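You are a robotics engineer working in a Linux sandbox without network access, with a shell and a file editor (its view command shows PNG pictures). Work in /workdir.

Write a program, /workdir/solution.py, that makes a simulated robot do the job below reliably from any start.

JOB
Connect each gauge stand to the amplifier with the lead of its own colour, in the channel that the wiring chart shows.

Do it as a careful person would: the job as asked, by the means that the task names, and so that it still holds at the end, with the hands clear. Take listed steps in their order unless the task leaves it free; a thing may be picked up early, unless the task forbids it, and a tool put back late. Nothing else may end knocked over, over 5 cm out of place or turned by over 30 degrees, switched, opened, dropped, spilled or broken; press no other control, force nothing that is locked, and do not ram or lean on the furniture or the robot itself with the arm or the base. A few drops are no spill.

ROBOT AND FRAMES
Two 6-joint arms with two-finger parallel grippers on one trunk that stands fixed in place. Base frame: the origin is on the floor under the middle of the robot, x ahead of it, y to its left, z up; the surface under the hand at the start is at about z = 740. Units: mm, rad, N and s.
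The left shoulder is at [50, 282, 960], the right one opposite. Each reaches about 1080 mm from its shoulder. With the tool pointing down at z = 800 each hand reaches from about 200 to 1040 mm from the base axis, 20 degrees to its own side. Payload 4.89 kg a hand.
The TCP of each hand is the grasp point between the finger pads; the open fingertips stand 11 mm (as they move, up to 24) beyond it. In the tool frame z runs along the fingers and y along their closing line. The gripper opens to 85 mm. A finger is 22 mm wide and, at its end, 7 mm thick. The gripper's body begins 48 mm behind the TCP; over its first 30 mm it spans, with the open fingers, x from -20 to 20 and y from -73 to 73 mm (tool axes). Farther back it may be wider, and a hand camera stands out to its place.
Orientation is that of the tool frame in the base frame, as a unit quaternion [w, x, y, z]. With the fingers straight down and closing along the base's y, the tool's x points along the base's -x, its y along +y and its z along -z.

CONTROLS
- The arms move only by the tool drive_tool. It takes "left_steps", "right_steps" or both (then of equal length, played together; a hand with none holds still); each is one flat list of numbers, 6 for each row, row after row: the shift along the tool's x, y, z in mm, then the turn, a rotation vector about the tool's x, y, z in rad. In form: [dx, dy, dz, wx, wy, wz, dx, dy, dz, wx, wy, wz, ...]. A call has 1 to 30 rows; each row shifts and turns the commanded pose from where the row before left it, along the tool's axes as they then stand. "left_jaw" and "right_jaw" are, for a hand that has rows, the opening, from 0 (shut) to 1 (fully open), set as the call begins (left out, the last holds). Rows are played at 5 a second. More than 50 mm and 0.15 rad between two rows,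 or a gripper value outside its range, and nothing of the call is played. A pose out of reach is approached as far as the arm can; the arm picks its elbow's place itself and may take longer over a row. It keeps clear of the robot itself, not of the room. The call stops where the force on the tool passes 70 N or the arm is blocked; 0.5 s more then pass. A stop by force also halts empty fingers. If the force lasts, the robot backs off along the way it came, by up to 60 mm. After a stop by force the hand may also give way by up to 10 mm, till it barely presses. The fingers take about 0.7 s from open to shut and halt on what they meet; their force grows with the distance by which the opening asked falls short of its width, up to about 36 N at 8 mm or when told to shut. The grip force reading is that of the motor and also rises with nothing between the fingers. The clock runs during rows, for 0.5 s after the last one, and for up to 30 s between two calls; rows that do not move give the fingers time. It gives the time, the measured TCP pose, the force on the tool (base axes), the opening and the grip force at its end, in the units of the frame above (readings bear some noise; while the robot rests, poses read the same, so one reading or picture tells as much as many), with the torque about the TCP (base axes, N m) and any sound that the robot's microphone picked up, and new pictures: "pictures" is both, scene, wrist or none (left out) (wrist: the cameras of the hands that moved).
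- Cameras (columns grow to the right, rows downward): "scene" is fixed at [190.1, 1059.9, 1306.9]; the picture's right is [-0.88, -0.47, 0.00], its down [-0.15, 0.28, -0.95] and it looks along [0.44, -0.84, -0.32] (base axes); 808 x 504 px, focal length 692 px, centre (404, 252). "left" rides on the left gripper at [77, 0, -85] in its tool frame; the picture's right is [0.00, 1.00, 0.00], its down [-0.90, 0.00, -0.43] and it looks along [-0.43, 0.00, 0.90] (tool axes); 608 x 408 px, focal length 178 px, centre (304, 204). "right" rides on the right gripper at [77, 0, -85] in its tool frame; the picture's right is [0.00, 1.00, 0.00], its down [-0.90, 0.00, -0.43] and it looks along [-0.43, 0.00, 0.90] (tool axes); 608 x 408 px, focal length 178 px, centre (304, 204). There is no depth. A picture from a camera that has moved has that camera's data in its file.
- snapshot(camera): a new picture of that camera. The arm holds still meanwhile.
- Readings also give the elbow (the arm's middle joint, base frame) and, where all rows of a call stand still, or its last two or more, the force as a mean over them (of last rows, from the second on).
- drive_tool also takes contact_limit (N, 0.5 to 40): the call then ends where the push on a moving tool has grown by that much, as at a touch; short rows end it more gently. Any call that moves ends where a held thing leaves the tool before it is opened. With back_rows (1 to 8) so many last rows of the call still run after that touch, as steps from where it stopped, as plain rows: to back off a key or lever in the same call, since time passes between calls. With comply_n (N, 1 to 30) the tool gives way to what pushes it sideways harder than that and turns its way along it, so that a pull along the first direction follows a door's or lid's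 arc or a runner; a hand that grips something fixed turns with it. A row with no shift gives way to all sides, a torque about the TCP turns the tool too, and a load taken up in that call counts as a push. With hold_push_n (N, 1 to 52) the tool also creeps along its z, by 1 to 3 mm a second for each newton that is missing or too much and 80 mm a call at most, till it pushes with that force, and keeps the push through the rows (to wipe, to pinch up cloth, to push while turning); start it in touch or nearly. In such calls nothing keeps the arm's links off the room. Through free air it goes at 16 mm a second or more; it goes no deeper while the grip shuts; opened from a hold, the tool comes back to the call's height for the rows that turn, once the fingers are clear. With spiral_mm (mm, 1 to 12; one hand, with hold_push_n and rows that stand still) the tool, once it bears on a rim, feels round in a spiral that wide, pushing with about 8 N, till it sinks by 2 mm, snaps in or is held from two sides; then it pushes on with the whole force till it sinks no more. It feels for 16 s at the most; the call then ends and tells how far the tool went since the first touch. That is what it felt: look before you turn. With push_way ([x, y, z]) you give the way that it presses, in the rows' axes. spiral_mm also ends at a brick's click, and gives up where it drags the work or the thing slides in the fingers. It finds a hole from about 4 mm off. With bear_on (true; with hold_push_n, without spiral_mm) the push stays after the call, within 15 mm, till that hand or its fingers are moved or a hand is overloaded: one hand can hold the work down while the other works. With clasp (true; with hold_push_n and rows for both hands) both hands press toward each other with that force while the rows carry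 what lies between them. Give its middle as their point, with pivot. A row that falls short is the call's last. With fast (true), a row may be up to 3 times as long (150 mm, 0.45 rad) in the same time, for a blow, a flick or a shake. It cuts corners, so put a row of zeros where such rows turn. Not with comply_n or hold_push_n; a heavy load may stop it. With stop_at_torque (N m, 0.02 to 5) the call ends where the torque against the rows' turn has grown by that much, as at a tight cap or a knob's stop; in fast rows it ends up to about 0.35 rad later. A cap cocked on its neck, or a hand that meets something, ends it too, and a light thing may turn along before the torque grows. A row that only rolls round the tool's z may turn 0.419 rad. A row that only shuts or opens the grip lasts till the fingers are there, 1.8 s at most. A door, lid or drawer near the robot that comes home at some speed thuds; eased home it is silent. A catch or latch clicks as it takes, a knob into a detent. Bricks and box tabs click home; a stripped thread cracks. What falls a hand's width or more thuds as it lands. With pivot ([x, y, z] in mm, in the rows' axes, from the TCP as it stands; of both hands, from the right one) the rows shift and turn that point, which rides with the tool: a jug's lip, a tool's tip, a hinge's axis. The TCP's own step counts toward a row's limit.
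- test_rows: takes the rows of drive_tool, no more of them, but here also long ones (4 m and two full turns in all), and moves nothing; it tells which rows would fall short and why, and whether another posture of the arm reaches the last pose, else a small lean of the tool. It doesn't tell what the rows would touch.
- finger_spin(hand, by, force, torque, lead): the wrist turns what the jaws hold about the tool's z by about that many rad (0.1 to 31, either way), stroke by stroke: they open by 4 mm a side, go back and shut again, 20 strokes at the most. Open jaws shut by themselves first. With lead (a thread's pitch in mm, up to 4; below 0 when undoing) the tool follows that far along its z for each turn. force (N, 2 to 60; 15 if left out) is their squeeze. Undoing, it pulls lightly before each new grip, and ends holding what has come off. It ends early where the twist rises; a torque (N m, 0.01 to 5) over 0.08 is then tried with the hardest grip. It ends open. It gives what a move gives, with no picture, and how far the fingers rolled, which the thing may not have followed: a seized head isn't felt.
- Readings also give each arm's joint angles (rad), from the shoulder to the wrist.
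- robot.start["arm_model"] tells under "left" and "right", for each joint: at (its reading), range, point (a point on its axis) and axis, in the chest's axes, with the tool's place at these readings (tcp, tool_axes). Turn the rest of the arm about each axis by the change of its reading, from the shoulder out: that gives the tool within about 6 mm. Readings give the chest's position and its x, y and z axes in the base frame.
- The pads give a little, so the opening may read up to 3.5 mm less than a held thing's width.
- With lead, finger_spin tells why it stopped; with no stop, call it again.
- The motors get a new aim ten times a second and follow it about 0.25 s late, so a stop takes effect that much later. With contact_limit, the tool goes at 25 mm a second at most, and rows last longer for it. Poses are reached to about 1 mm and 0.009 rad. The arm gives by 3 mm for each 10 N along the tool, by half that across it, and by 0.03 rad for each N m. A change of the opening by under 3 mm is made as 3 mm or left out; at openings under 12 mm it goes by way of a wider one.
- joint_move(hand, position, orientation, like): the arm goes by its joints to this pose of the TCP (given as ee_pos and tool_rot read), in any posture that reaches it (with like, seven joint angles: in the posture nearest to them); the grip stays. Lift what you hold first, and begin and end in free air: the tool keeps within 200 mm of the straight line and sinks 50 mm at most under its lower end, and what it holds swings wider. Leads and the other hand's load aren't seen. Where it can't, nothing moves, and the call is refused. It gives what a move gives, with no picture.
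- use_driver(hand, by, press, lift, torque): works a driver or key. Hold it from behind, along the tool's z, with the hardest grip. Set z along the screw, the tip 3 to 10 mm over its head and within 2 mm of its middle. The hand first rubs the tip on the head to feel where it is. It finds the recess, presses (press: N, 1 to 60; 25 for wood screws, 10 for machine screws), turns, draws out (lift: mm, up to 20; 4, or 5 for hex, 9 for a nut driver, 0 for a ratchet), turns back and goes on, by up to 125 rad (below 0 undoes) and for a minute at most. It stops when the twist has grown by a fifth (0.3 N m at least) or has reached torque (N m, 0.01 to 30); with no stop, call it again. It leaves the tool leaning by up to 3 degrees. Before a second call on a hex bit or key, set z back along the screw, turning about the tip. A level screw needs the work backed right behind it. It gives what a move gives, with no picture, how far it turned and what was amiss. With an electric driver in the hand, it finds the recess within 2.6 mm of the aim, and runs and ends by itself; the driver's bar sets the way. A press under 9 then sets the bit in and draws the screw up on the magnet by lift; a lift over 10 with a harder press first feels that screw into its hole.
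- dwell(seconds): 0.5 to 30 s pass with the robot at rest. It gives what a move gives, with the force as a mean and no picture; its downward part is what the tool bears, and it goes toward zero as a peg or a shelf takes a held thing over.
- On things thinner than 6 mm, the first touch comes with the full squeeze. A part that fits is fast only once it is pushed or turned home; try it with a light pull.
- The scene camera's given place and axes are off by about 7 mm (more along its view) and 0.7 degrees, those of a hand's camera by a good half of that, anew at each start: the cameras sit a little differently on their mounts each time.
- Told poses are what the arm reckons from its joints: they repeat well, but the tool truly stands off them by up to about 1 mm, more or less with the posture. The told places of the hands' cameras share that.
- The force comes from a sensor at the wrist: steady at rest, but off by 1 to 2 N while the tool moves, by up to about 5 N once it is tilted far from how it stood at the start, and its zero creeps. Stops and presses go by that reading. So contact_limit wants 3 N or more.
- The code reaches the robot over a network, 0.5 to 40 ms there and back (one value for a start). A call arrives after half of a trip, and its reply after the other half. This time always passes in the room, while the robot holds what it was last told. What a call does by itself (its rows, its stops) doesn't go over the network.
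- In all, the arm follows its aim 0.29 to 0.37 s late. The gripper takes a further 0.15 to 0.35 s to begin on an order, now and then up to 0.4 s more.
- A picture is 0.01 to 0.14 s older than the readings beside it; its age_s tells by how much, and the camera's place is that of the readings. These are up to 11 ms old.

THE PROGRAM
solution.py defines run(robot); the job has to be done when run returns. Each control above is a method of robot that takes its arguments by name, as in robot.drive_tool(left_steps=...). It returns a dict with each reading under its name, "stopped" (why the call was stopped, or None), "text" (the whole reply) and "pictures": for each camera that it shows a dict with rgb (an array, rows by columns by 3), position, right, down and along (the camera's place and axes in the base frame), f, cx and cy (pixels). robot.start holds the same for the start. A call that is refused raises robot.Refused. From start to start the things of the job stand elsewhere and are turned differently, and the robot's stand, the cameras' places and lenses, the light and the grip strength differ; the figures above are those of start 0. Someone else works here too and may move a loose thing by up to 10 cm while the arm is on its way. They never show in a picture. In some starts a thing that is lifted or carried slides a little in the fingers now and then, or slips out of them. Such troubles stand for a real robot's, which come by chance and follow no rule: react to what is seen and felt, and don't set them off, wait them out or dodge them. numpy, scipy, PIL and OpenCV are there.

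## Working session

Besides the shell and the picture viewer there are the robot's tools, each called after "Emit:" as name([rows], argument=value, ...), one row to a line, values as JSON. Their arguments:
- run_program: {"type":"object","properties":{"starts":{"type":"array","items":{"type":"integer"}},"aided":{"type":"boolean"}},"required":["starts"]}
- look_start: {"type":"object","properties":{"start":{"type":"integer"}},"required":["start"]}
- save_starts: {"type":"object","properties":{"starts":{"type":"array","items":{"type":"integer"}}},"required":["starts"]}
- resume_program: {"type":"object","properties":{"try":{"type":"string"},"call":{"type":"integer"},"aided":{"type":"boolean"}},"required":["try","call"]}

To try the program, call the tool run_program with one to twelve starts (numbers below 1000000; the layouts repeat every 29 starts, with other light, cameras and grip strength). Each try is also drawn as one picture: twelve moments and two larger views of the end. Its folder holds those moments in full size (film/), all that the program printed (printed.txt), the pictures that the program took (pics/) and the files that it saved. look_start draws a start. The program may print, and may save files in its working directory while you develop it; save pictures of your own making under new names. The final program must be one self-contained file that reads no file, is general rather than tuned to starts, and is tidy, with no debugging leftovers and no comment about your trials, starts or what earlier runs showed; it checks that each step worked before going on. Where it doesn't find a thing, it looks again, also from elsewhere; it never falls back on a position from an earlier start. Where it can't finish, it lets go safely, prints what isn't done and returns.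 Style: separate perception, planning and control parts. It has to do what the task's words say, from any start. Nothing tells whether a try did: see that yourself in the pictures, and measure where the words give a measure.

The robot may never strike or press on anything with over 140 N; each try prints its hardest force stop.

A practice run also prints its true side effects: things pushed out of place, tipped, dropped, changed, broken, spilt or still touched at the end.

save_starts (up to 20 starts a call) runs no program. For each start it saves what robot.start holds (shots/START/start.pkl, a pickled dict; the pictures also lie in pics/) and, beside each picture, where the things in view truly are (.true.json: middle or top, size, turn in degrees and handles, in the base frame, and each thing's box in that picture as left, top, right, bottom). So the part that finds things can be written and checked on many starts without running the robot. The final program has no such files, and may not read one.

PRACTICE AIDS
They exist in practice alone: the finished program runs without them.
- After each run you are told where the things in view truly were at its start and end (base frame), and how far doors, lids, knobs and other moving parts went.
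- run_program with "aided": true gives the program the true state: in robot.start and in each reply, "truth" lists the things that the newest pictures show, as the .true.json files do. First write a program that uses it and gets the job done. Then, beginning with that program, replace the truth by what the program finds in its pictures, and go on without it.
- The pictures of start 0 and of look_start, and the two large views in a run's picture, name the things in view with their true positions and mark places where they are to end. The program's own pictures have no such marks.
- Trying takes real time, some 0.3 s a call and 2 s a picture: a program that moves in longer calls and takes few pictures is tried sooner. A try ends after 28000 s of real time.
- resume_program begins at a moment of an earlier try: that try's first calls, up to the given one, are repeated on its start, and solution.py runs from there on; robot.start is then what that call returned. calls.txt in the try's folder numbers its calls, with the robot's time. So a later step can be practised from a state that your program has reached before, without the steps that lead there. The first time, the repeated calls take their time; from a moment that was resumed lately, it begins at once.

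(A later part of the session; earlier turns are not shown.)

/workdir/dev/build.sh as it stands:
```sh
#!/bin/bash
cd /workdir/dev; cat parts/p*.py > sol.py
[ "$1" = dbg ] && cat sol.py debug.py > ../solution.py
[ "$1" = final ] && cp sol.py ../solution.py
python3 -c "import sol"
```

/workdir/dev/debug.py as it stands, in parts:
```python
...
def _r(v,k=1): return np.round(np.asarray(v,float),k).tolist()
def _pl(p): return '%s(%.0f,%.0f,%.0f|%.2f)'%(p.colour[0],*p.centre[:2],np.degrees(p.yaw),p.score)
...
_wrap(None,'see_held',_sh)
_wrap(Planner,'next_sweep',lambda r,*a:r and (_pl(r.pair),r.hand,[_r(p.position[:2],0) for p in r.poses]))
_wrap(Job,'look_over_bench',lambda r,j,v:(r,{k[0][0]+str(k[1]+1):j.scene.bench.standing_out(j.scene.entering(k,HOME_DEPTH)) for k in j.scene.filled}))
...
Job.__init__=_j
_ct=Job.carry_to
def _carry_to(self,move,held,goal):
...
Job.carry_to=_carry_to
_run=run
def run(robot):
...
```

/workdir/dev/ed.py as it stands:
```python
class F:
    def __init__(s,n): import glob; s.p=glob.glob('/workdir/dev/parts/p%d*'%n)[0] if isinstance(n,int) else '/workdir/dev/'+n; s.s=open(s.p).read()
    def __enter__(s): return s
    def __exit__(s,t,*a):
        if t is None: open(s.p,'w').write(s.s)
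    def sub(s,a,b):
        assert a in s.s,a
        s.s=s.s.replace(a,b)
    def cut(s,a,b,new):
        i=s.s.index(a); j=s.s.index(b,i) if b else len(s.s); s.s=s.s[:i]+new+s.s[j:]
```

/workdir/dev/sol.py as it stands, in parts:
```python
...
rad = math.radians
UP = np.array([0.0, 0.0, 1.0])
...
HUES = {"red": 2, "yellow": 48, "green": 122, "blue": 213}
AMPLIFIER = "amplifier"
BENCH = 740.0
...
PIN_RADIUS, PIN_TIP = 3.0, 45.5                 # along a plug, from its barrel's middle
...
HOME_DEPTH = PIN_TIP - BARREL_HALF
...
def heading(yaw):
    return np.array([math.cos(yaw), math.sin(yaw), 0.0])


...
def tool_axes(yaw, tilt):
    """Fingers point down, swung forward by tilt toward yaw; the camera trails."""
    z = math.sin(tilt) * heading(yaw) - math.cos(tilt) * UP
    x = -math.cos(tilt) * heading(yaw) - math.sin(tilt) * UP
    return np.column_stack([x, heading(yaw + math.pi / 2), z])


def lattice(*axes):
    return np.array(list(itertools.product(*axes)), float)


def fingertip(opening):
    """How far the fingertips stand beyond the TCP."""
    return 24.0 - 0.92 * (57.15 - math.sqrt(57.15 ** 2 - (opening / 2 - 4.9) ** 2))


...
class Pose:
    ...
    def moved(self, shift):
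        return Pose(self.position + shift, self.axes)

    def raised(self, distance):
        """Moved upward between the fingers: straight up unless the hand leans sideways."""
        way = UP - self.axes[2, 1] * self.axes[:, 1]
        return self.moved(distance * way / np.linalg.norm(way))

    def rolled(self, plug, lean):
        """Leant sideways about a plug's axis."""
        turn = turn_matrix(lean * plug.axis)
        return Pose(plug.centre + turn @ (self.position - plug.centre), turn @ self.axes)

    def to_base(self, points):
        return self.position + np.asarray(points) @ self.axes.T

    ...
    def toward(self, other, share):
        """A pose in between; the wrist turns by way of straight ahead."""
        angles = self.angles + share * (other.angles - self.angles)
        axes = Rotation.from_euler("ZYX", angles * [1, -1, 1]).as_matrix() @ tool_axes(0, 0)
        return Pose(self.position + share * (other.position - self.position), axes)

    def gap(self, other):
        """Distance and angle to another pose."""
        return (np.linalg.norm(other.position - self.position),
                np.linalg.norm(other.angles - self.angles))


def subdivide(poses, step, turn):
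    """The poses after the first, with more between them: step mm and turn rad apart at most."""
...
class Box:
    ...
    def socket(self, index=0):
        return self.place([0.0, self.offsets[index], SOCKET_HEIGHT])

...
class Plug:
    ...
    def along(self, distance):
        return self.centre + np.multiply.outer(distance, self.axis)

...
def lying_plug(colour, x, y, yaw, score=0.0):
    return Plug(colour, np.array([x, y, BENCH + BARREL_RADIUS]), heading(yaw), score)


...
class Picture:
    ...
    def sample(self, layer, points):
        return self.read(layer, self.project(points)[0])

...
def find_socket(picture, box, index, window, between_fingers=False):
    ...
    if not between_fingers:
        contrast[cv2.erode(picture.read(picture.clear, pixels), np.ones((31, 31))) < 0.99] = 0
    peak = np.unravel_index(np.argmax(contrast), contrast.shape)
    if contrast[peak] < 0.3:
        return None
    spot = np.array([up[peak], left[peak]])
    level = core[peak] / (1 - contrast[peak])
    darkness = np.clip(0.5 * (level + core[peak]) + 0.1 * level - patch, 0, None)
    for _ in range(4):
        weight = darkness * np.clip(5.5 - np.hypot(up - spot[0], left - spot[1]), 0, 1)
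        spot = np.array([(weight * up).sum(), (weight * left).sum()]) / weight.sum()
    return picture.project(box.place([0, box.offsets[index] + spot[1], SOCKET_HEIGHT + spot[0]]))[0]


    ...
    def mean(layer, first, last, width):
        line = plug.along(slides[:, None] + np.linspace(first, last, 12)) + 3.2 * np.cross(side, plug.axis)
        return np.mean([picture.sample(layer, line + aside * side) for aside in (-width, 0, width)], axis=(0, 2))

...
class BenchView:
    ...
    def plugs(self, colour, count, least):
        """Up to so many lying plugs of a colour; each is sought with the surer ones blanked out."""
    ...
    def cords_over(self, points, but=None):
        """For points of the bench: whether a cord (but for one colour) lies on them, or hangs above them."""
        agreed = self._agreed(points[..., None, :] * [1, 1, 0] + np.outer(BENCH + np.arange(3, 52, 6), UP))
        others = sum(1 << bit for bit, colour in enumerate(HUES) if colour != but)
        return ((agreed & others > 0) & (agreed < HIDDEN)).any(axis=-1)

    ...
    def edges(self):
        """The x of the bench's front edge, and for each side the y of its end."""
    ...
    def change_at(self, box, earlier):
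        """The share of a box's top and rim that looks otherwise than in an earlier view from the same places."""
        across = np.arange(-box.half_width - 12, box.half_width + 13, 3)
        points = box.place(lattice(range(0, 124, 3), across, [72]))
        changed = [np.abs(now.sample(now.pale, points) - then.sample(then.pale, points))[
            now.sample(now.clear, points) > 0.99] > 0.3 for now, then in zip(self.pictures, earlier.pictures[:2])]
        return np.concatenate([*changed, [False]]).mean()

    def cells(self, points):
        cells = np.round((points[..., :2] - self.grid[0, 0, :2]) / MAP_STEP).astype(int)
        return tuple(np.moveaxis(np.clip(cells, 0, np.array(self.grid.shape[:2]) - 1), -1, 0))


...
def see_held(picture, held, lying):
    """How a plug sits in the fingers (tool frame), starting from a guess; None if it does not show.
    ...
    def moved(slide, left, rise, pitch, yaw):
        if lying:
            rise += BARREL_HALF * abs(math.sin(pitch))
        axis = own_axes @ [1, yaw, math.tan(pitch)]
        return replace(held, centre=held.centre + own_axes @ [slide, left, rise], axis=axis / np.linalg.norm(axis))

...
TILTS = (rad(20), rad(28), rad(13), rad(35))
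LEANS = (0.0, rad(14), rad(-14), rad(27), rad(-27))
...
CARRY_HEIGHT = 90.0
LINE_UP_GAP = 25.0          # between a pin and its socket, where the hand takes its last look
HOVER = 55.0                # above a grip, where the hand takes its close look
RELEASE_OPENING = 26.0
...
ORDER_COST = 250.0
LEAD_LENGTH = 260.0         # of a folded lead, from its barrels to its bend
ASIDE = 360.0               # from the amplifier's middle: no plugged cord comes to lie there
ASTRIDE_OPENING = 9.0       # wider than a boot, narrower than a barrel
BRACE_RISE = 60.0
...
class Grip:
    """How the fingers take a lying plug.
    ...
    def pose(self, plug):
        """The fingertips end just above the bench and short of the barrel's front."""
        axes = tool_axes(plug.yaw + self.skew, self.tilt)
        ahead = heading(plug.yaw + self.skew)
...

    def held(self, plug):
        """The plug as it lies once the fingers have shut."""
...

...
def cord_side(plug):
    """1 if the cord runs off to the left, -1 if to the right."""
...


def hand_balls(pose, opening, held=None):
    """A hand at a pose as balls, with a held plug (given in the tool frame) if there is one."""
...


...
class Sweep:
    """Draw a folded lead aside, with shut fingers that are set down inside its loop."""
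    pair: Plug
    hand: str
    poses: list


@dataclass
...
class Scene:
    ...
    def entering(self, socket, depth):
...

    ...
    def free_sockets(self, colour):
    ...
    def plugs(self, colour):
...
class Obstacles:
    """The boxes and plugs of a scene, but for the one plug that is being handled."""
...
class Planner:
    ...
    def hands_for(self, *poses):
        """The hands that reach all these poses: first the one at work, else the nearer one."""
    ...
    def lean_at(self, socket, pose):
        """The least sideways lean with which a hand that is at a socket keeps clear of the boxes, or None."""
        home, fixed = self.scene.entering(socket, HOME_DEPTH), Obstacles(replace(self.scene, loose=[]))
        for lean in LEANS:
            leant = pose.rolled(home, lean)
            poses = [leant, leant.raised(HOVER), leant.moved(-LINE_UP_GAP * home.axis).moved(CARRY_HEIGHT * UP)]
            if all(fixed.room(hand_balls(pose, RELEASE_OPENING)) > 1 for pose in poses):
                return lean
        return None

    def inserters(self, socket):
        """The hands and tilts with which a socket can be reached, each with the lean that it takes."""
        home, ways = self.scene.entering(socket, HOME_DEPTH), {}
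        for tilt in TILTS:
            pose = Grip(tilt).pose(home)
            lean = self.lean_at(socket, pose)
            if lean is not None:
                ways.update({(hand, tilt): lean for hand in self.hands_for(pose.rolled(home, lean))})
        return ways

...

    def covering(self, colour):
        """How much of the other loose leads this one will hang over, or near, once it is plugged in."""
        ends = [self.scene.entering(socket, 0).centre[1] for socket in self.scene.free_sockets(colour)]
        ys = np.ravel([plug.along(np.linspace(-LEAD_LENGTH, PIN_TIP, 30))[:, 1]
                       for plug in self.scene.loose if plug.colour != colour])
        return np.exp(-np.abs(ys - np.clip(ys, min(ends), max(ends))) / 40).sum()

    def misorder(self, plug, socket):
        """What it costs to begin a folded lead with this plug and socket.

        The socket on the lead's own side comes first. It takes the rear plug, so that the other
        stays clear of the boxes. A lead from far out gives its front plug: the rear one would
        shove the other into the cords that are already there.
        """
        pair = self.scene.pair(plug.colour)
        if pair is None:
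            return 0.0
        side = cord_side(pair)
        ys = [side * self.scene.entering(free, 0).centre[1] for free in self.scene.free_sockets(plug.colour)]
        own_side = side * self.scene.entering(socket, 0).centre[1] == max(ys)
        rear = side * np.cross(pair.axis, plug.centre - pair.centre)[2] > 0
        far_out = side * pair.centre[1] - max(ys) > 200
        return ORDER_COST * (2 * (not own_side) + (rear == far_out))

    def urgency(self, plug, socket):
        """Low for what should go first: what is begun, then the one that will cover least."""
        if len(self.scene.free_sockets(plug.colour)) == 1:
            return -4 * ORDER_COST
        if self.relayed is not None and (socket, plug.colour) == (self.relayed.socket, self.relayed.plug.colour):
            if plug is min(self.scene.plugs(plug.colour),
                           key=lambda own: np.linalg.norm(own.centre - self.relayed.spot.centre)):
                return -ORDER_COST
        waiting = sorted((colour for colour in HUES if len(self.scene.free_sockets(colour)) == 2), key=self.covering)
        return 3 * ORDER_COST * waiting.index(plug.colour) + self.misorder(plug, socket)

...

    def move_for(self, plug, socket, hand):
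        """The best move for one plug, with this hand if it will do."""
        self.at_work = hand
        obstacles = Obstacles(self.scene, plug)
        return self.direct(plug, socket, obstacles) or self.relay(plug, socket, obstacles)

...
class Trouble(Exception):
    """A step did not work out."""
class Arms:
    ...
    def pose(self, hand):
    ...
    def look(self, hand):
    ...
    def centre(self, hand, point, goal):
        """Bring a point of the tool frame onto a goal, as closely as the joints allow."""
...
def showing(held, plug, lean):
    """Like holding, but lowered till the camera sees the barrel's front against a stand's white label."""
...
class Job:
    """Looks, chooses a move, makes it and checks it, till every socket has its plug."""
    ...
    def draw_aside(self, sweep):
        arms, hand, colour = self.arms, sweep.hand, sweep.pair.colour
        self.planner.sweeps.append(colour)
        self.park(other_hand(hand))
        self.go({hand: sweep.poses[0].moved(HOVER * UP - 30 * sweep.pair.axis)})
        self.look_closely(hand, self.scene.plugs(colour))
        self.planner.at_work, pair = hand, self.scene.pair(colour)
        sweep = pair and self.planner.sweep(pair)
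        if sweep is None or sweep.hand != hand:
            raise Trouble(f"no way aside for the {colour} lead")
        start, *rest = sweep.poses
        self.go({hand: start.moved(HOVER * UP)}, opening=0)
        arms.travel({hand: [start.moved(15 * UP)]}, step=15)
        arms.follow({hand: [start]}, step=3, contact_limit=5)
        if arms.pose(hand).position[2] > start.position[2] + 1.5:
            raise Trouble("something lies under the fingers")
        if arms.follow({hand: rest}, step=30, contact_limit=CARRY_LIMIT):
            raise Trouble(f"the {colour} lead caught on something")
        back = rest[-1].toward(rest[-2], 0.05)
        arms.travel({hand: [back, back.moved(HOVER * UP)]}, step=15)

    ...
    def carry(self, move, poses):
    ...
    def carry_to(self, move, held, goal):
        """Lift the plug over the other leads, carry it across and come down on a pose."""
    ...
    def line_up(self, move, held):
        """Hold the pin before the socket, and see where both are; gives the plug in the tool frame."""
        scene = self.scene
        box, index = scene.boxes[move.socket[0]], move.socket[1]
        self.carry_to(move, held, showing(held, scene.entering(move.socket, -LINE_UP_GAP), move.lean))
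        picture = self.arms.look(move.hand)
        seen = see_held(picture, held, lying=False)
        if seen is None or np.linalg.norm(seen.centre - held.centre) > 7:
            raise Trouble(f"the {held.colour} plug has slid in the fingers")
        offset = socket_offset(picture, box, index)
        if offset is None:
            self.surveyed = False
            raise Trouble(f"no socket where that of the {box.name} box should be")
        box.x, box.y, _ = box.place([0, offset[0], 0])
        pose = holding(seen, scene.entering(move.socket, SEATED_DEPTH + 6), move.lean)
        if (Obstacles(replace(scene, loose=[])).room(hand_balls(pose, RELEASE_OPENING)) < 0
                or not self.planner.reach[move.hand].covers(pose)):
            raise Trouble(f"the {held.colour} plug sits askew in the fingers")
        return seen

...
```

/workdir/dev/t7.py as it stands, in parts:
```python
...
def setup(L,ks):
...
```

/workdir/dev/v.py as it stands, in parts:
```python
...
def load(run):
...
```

View /workdir/dev/m0.png

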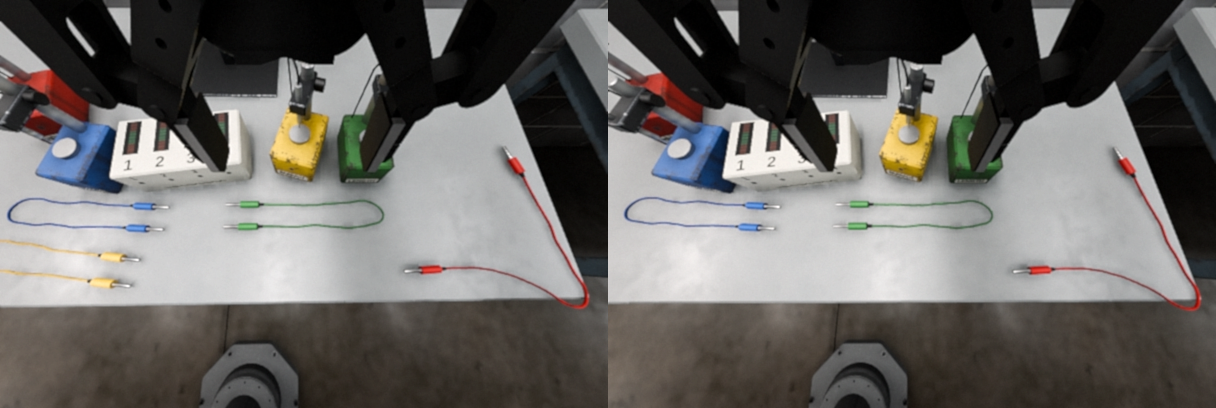

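```bash
cd /workdir/dev; python3 - <<'E'
from ed import F
with F(4) as f:
    f.cut("        changed = [np.abs(now.sample","    def cells",'''        changed, seen = 0, 0
        for now, then in zip(self.pictures, earlier.pictures[:2]):
            if np.linalg.norm(now.eye - box.socket()) < 480:
                clear = now.sample(now.clear, points) > 0.99
                changed += (np.abs(now.sample(now.pale, points) - then.sample(then.pale, points)) > 0.3)[clear].sum()
                seen += clear.sum()
        return changed / max(seen, len(points) / 2)

''')
with F(5) as f:
    f.sub("ASIDE = 360.0               # from the amplifier's middle: no plugged cord comes to lie there\n","")
    f.sub('''    pair: Plug
    hand: str
    poses: list
''','''    pair: Plug
    hand: str
    poses: list
    risk: float
''')
    f.cut("        for lean in LEANS:\n            leant","    def inserters",'''        best = (-4.0, None)
        for lean in LEANS:
            leant = pose.rolled(home, lean)
            before = leant.moved(-(HOME_DEPTH + LINE_UP_GAP) * home.axis)
            poses = [leant, leant.raised(HOVER / 2), leant.raised(HOVER), leant.toward(before, 0.5),
                     *(before.moved(rise * UP) for rise in np.linspace(-12, CARRY_HEIGHT - 35, 4))]
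            room = min(fixed.room(hand_balls(pose, RELEASE_OPENING)) for pose in poses)
            if room > 1:
                return lean
            best = max(best, (room, lean), key=lambda entry: entry[0])
        return best[1]

''')
    f.cut("    def covering(self","    def misorder",'''    def covering(self, colour, other):
        """The share of another loose lead that this one is drawn over as it is plugged in."""
        scene = self.scene
        ends = [plug.centre[1] for plug in scene.plugs(colour)
                + [scene.entering(socket, 0) for socket in scene.free_sockets(colour)]]
        ys = np.ravel([plug.along(np.linspace(-LEAD_LENGTH, PIN_TIP, 30))[:, 1] for plug in scene.plugs(other)])
        return np.exp(-np.abs(ys - np.clip(ys, min(ends), max(ends))) / 40).sum() / 60

    def lead_order(self, but=None):
        """The order of the leads not yet begun in which they cover each other least, and how much that is."""
        waiting = [colour for colour in HUES if len(self.scene.free_sockets(colour)) == 2 and colour != but]
        cover = {pair: self.covering(*pair) for pair in itertools.permutations(waiting, 2)}
        return min((sum(cover[pair] for pair in itertools.combinations(order, 2)), order)
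                   for order in itertools.permutations(waiting))[::-1]

''')
    f.cut("        waiting = sorted((colour for colour in HUES","    def move_for",'''        return 3 * ORDER_COST * self.lead_order()[0].index(plug.colour) + self.misorder(plug, socket)

    def sweep(self, pair):
        """The safest way out to the bench's end for a folded lead, or None if no hand can go it.

        The fingers first run along the loop to its bend. A sharp turn before that would drag
        one strand only.
        """
        bench, side = self.scene.bench, cord_side(pair)
        front, ends = bench.edges()
        end = np.array([front + 150, ends[side] + 10 * side])
        inside = pair.along(-np.arange(50.0, LEAD_LENGTH - 9, 10))[:, :2]
        overhang = max(0, front + 25 - inside[-1, 0])
        corner = inside[max(0, (inside[:, 0] > front + 18).sum() - 1)]
        bend = np.array([max(inside[-1, 0], front + 18), inside[-1, 1]])
        fixed, sweeps = Obstacles(replace(self.scene, loose=[])), []

        def crossing(pose, half_width):
            sole = lattice(range(-12, 13, 3), range(-half_width, half_width + 1, 2), [0])
            return bench.cords_over(pose.to_base(sole), but=pair.colour).any()

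        for lane in front + np.arange(40, 131, 15):
            join, leave = bend[1] + side * (30 + 2.5 * abs(lane - bend[0])), end[1] - 220 * side
            points = [inside[0], corner, bend, *([(lane, join), (lane, leave)] if side * join < side * leave else []), end]
            poses = [Pose(np.r_[point, BENCH + fingertip(0) + 1.5], tool_axes(pair.yaw, 0)) for point in points]
            fine = [poses[0], *subdivide(poses, 20, 1)]
            if min(fixed.room(hand_balls(pose, 0)) for pose in fine) > 5:
                risk = (0.2 + overhang / 100 + abs(lane - front - 85) / 2000 + any(crossing(pose, 8) for pose in fine)
                        + 0.3 * np.mean([crossing(pose, 34) for pose in fine]))
                sweeps += [Sweep(pair, hand, poses, risk) for hand in itertools.islice(self.hands_for(*poses), 1)]
        return min(sweeps, key=lambda sweep: sweep.risk, default=None)

    def next_sweep(self):
        """If the leads would bury each other in any order, the sweep that does most against that, or None."""
        self.at_work, buried, best = None, self.lead_order()[1], (0.0, None)
        for pair in filter(None, map(self.scene.pair, HUES)):
            gain = buried - self.lead_order(but=pair.colour)[1]
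            sweep = self.sweep(pair) if gain > 0.2 and self.sweeps.count(pair.colour) < 2 else None
            if sweep is not None and gain - sweep.risk > best[0]:
                best = (gain - sweep.risk, sweep)
        return best[1]

''')
with F(7) as f:
    f.sub("back = rest[-1].toward(rest[-2], 0.05)","back = rest[-1].toward(rest[-2], 11 / rest[-1].gap(rest[-2])[0])")
    f.cut("        self.carry_to(move, held, showing","        offset = socket_offset",'''        pose = showing(held, scene.entering(move.socket, -LINE_UP_GAP), move.lean)
        self.carry_to(move, held, pose)
        picture = self.arms.look(move.hand)
        seen = see_held(picture, held, lying=False)
        if seen is None:
            self.carry(move, [pose.moved(-70 * heading(box.yaw))])
            seen = see_held(self.arms.look(move.hand), held, lying=False)
            self.carry(move, [pose])
        if seen is None or np.linalg.norm(seen.centre - held.centre) > 7:
            raise Trouble(f"the {held.colour} plug has slid in the fingers")
''')
with F('debug.py') as f:
    f.sub("r and (_pl(r.pair),r.hand,[_r(p.position[:2],0) for p in r.poses])","r and (_pl(r.pair)+' risk%.2f'%r.risk,r.hand,[_r(p.position[:2],0) for p in r.poses])")
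    f.cut("_ct=Job.carry_to","_run=run","")
E
./build.sh dbg; cat > t16.py <<'E'
from t7 import *
from t7 import _pl,_mv
for d in sorted(glob.glob('/workdir/runs/01[234]_*')):
    run=d[14:]
    if run[:3]=='012' and run!='012_start5': continue
    L=load(run); k=[k for k,e in enumerate(L) if e['who'].startswith(('choose','look_over'))][0]
    sc,pl=setup(L,[k,k+1]); o,c=pl.lead_order(); print(run,'%.2f'%c,end=' ')
    for col in HUES:
        p=sc.pair(col); g=c-pl.lead_order(col)[1]
        if p and g>.2: w=pl.sweep(p); print('%s:%.2f/%s'%(col[0],g,w and '%.2f'%w.risk),end=' ')
    while True:
        t=time.time(); w=pl.next_sweep()
        if w is None: break
        print(' SWEEP',w.pair.colour[0],end='')
        side=cord_side(w.pair); e=w.poses[-1].position
        sc.loose=[p for p in sc.loose if p.colour!=w.pair.colour]+[lying_plug(w.pair.colour,e[0]-55+dx,e[1]-side*250,-side*rad(100)) for dx in (-21,21)]
    o,c=pl.lead_order(); print('',''.join(x[0] for x in o),'%.2f'%c,{s[0][0]+str(s[1]+1):[None if l is None else round(np.degrees(l)) for l in v] for s in sc.wanted for v in [[pl.lean_at(s,Grip(t).pose(sc.entering(s,28))) for t in TILTS]] if any(l!=0 for l in v)})
E
python3 t16.py
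```

```text
< truncated: earlier output is in /tmp/bash_jobs.1000/026f40f9e4a3/stdout >
 SWEEP y SWEEP y SWEEP y SWEEP y SWEEP y SWEEP y SWEEP y SWEEP y SWEEP y SWEEP y SWEEP y SWEEP y SWEEP y SWEEP y SWEEP y SWEEP y SWEEP y SWEEP y SWEEP y SWEEP y SWEEP y SWEEP y SWEEP y SWEEP y SWEEP y SWEEP y SWEEP y SWEEP y SWEEP y SWEEP y SWEEP y SWEEP y SWEEP y SWEEP y SWEEP y SWEEP y SWEEP y SWEEP y SWEEP y SWEEP y SWEEP y SWEEP y SWEEP y SWEEP y SWEEP y SWEEP y SWEEP y SWEEP y SWEEP y SWEEP y SWEEP y SWEEP y SWEEP y SWEEP y SWEEP y SWEEP y SWEEP y SWEEP y SWEEP y SWEEP y SWEEP y SWEEP y SWEEP y SWEEP y SWEEP y SWEEP y SWEEP y SWEEP y SWEEP y SWEEP y SWEEP y SWEEP y SWEEP y SWEEP y SWEEP y SWEEP y SWEEP y SWEEP y SWEEP y SWEEP y SWEEP y SWEEP y SWEEP y SWEEP y SWEEP y SWEEP y SWEEP y SWEEP y SWEEP y SWEEP y SWEEP y SWEEP y SWEEP y SWEEP y SWEEP y SWEEP y SWEEP y SWEEP y SWEEP y SWEEP y SWEEP y SWEEP y SWEEP y SWEEP y SWEEP y SWEEP y SWEEP y SWEEP y SWEEP y SWEEP y SWEEP y SWEEP y SWEEP y SWEEP y SWEEP y SWEEP y SWEEP y SWEEP y SWEEP y SWEEP y SWEEP y SWEEP y SWEEP y SWEEP y SWEEP y SWEEP y SWEEP y SWEEP y SWEEP y SWEEP y SWEEP y SWEEP y SWEEP y SWEEP y SWEEP y SWEEP y SWEEP y SWEEP y SWEEP y SWEEP y SWEEP y SWEEP y SWEEP y SWEEP y SWEEP y SWEEP y SWEEP y SWEEP y SWEEP y SWEEP y SWEEP y SWEEP y SWEEP y SWEEP y SWEEP y SWEEP y SWEEP y SWEEP y SWEEP y SWEEP y SWEEP y SWEEP y SWEEP y SWEEP y SWEEP y SWEEP y SWEEP y SWEEP y SWEEP y SWEEP y SWEEP y SWEEP y SWEEP y SWEEP y SWEEP y SWEEP y SWEEP y SWEEP y SWEEP y SWEEP y SWEEP y SWEEP y SWEEP y SWEEP y SWEEP y SWEEP y SWEEP y SWEEP y SWEEP y SWEEP y SWEEP y SWEEP y SWEEP y SWEEP y SWEEP y SWEEP y SWEEP y SWEEP y SWEEP y SWEEP y SWEEP y SWEEP y SWEEP y SWEEP y SWEEP y SWEEP y SWEEP y SWEEP y SWEEP y SWEEP y SWEEP y SWEEP y SWEEP y SWEEP y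 SWEEP y SWEEP y SWEEP y SWEEP y SWEEP y SWEEP y SWEEP y SWEEP y SWEEP y SWEEP y SWEEP y SWEEP y SWEEP y SWEEP y SWEEP y SWEEP y SWEEP y SWEEP y SWEEP y SWEEP y SWEEP y SWEEP y SWEEP y SWEEP y SWEEP y SWEEP y SWEEP y SWEEP y SWEEP y SWEEP y SWEEP y SWEEP y SWEEP y SWEEP y SWEEP y SWEEP y SWEEP y SWEEP y SWEEP y SWEEP y SWEEP y SWEEP y SWEEP y SWEEP y SWEEP y SWEEP y SWEEP y SWEEP y SWEEP y SWEEP y SWEEP y SWEEP y SWEEP y SWEEP y SWEEP y SWEEP y SWEEP y SWEEP y SWEEP y SWEEP y SWEEP y SWEEP y SWEEP y SWEEP y SWEEP y SWEEP y SWEEP y SWEEP y SWEEP y SWEEP y SWEEP y SWEEP y SWEEP y SWEEP y SWEEP y SWEEP y SWEEP y SWEEP y SWEEP y SWEEP y SWEEP y SWEEP y SWEEP y SWEEP y SWEEP y SWEEP y SWEEP y SWEEP y SWEEP y SWEEP y SWEEP y SWEEP y SWEEP y SWEEP y SWEEP y SWEEP y SWEEP y SWEEP y SWEEP y SWEEP y SWEEP y SWEEP y SWEEP y SWEEP y SWEEP y SWEEP y SWEEP y SWEEP y SWEEP y SWEEP y SWEEP y SWEEP y SWEEP y SWEEP y SWEEP y SWEEP y SWEEP y SWEEP y SWEEP y SWEEP y SWEEP y SWEEP y SWEEP y SWEEP y SWEEP y SWEEP y SWEEP y SWEEP y SWEEP y SWEEP y SWEEP y SWEEP y SWEEP y SWEEP y SWEEP y SWEEP y SWEEP y SWEEP y SWEEP y SWEEP y SWEEP y SWEEP y SWEEP y SWEEP y SWEEP y SWEEP y SWEEP y SWEEP y SWEEP y SWEEP y SWEEP y SWEEP y SWEEP y SWEEP y SWEEP y SWEEP y SWEEP y SWEEP y SWEEP y SWEEP y SWEEP y SWEEP y SWEEP y SWEEP y SWEEP y SWEEP y SWEEP y SWEEP y SWEEP y SWEEP y SWEEP y SWEEP y SWEEP y SWEEP y SWEEP y SWEEP y SWEEP y SWEEP y SWEEP y SWEEP y SWEEP y SWEEP y SWEEP y SWEEP y SWEEP y SWEEP y SWEEP y SWEEP y SWEEP y SWEEP y SWEEP y SWEEP y SWEEP y SWEEP y SWEEP y SWEEP y SWEEP y SWEEP y SWEEP y SWEEP y SWEEP y SWEEP y SWEEP y SWEEP y SWEEP y SWEEP y SWEEP y SWEEP y SWEEP y SWEEP y SWEEP y SWEEP y SWEEP y SWEEP y SWEEP y SWEEP y SWEEP y SWEEP y SWEEP y SWEEP y SWEEP y SWEEP y SWEEP y SWEEP y SWEEP y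 SWEEP y SWEEP y SWEEP y SWEEP y SWEEP y SWEEP y SWEEP y SWEEP y SWEEP y SWEEP y SWEEP y SWEEP y SWEEP y SWEEP y SWEEP y SWEEP y SWEEP y SWEEP y SWEEP y SWEEP y SWEEP y SWEEP y SWEEP y SWEEP y SWEEP y SWEEP y SWEEP y SWEEP y SWEEP y SWEEP y SWEEP y SWEEP y SWEEP y SWEEP y SWEEP y SWEEP y SWEEP y SWEEP y SWEEP y SWEEP y SWEEP y SWEEP y SWEEP y SWEEP y SWEEP y SWEEP y SWEEP y SWEEP y SWEEP y SWEEP y SWEEP y SWEEP y SWEEP y SWEEP y SWEEP y SWEEP y SWEEP y SWEEP y SWEEP y SWEEP y SWEEP y
Still running in the background as job /tmp/bash_jobs.1000/026f40f9e4a3 (pid 5458).
```

```bash
kill -- -$(cat /tmp/bash_jobs.1000/026f40f9e4a3/pid); head -c 2500 /tmp/bash_jobs.1000/026f40f9e4a3/stdout | sed 's/\( SWEEP y\)\{3,\}/ LOOP/'
```

```text
012_start5 1.48 r:1.42/0.50 y:0.99/1.30 g:0.30/None b:0.51/0.25  SWEEP r gybr 0.07 {}
013_start0 1.52 r:0.76/0.20 y:1.17/0.20 g:0.59/0.20 b:0.60/None  SWEEP y SWEEP r bgyr 0.05 {'a1': [14, 0, 14, 0]}
013_start16 1.97 r:1.55/0.20 y:1.27/0.24 g:0.57/0.20 b:0.93/None  SWEEP r SWEEP y gbyr 0.03 {}
013_start8 1.85 r:1.68/0.29 y:1.25/None g:0.59/0.20 b:0.70/1.29  SWEEP r gybr 0.18 {}
014_start1 1.14 r:1.03/0.54 y:0.79/0.99 g:0.30/None b:0.35/None  SWEEP r gybr 0.12 {}
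014_start10 1.71 r:1.28/0.96 y:1.24/0.20 g:0.64/0.20 b:0.64/None  SWEEP y SWEEP g brgy 0.20 {'g1': [14, 14, 14, 14]}
014_start12 1.69 r:1.32/1.33 y:1.17/0.24 b:0.90/None  SWEEP y brgy 0.53 {}
014_start14 2.02 r:1.59/0.61 y:1.28/0.20 g:0.77/0.20 b:1.00/None  SWEEP y SWEEP g brgy 0.28 {'r1': [-14, -14, -14, -14]}
014_start21 1.63 r:1.22/0.20 y:0.96/0.20 g:0.62/None b:0.64/None  SWEEP r SWEEP y gbyr 0.07 {}
014_start23 1.85 r:1.28/0.20 y:1.12/0.20 g:0.83/None b:0.72/None  SWEEP r SWEEP y gbyr 0.11 {'g1': [27, 27, 27, 27]}
014_start25 1.53 r:1.20/0.20 y:0.73/0.20 g:0.77/None b:0.36/None  SWEEP r SWEEP y gbyr 0.03 {}
014_start26 1.76 r:1.61/1.29 y:1.23/0.22 g:0.35/None b:0.87/0.20  SWEEP y SWEEP b LOOP SWE
```

```bash
cd /workdir/dev; python3 - <<'E'
from ed import F
with F(5) as f:
    f.cut("    def next_sweep","    def move_for",'''    def next_sweep(self):
        """If the leads would bury each other in any order, the sweep that does most against that, or None.

        Only a lead that lies on the far side from its stand goes aside.
        """
        boxes = self.scene.boxes
        self.at_work, buried, best = None, self.lead_order()[1], (0.0, None)
        for pair in filter(None, map(self.scene.pair, HUES)):
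            crosses = cord_side(pair) * (boxes[pair.colour].y - boxes[AMPLIFIER].y) < 0
            gain = buried - self.lead_order(but=pair.colour)[1]
            sweep = self.sweep(pair) if crosses and gain > 0.2 and self.sweeps.count(pair.colour) < 2 else None
            if sweep is not None and gain - sweep.risk > best[0]:
                best = (gain - sweep.risk, sweep)
        return best[1]

''')
with F('t16.py') as f:
    f.sub("while True:","for _ in range(4):"); f.sub("if p and g>.2:","if p and g>.2 and col[0] in 'ry':")
E
./build.sh dbg; timeout 300 python3 t16.py; python3 - <<'E'
from t7 import *
for run,s in (('014_start23',('green',0)),('014_start14',('red',0)),('014_start10',('green',0)),('013_start0',(AMPLIFIER,0))):
    L=load(run); sc=scene(L[20]); sc.filled=set(); home=sc.entering(s,28); O=Obstacles(sc)
    for lean in LEANS:
        leant=Grip(rad(20)).pose(home).rolled(home,lean); before=leant.moved(-53*home.axis)
        poses = [leant, leant.raised(HOVER / 2), leant.raised(HOVER), leant.toward(before, 0.5),*(before.moved(rise * UP) for rise in np.linspace(-12, CARRY_HEIGHT - 35, 4))]
        r=[round(O.room(hand_balls(p,26))) for p in poses]
        if min(r)>-20 and (lean==0 or min(r)>-8): print(run,round(np.degrees(lean)),r)
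E
```

```text
012_start5 1.48 r:1.42/0.50 y:0.99/1.30  SWEEP r gybr 0.07 {}
013_start0 1.52 r:0.76/0.20 y:1.17/0.20  SWEEP y SWEEP r bgyr 0.05 {'a1': [14, 0, 14, 0]}
013_start16 1.97 r:1.55/0.20 y:1.27/0.24  SWEEP r SWEEP y gbyr 0.03 {}
013_start8 1.85 r:1.68/0.29 y:1.25/None  SWEEP r gybr 0.18 {}
014_start1 1.14 r:1.03/0.54 y:0.79/0.99  SWEEP r gybr 0.12 {}
014_start10 1.71 r:1.28/0.96 y:1.24/0.20  SWEEP y brgy 0.48 {'g1': [14, 14, 14, 14]}
014_start12 1.69 r:1.32/1.33 y:1.17/0.24  SWEEP y brgy 0.53 {}
014_start14 2.02 r:1.59/0.61 y:1.28/0.20  SWEEP y SWEEP r gbyr 0.03 {'r1': [-14, -14, -14, -14]}
014_start21 1.63 r:1.22/0.20 y:0.96/0.20  SWEEP r SWEEP y gbyr 0.07 {}
014_start23 1.85 r:1.28/0.20 y:1.12/0.20  SWEEP r SWEEP y gbyr 0.11 {'g1': [27, 27, 27, 27]}
014_start25 1.53 r:1.20/0.20 y:0.73/0.20  SWEEP r SWEEP y gbyr 0.03 {}
014_start26 1.76 r:1.61/1.29 y:1.23/0.22  SWEEP y brgy 0.54 {}
014_start3 1.86 r:1.49/0.65 y:1.07/0.20  SWEEP y SWEEP r gbyr 0.04 {}
014_start6 2.14 r:1.80/0.20 y:1.06/0.20  SWEEP r SWEEP y gbyr 0.03 {}
014_start7 2.12 r:1.58/0.22 y:1.27/0.20  SWEEP r SWEEP y gbyr 0.10 {}
014_start9 1.61 r:1.19/0.33 y:1.16/0.78  SWEEP r bgyr 0.43 {}
014_start23 27 [7, 7, 17, 10, 2, 2, 2, 2]
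014_start14 0 [7, 8, 9, -2, -8, -8, -8, -8]
014_start14 -14 [7, 7, 25, 18, 10, 10, 10, 10]
014_start14 -27 [7, 7, 17, 34, 21, 25, 29, 32]
014_start10 0 [-8, -8, -8, -8, 5, 5, 5, 5]
014_start10 14 [7, 7, 25, 13, 20, 20, 20, 20]
014_start10 27 [7, 7, 17, 34, 35, 36, 36, 36]
013_start0 0 [-4, -4, -4, 15, 16, 28, 35, 38]
013_start0 14 [7, 7, 25, 28, 28, 33, 38, 46]
013_start0 27 [7, 7, 17, 34, 38, 38, 40, 50]
```

```bash
cd /workdir/dev; sed -i 's|overhang / 100|overhang / 55|' parts/p5_plan.py; ./build.sh dbg; python3 s.py 014_start23 | cut -c1-100 | grep lean
```

```text
#43 p19 g(794,-1,90)->g1 R t35 s-34 a7 lean27 F19/d19.0 press SNAP F31/d22.7
```

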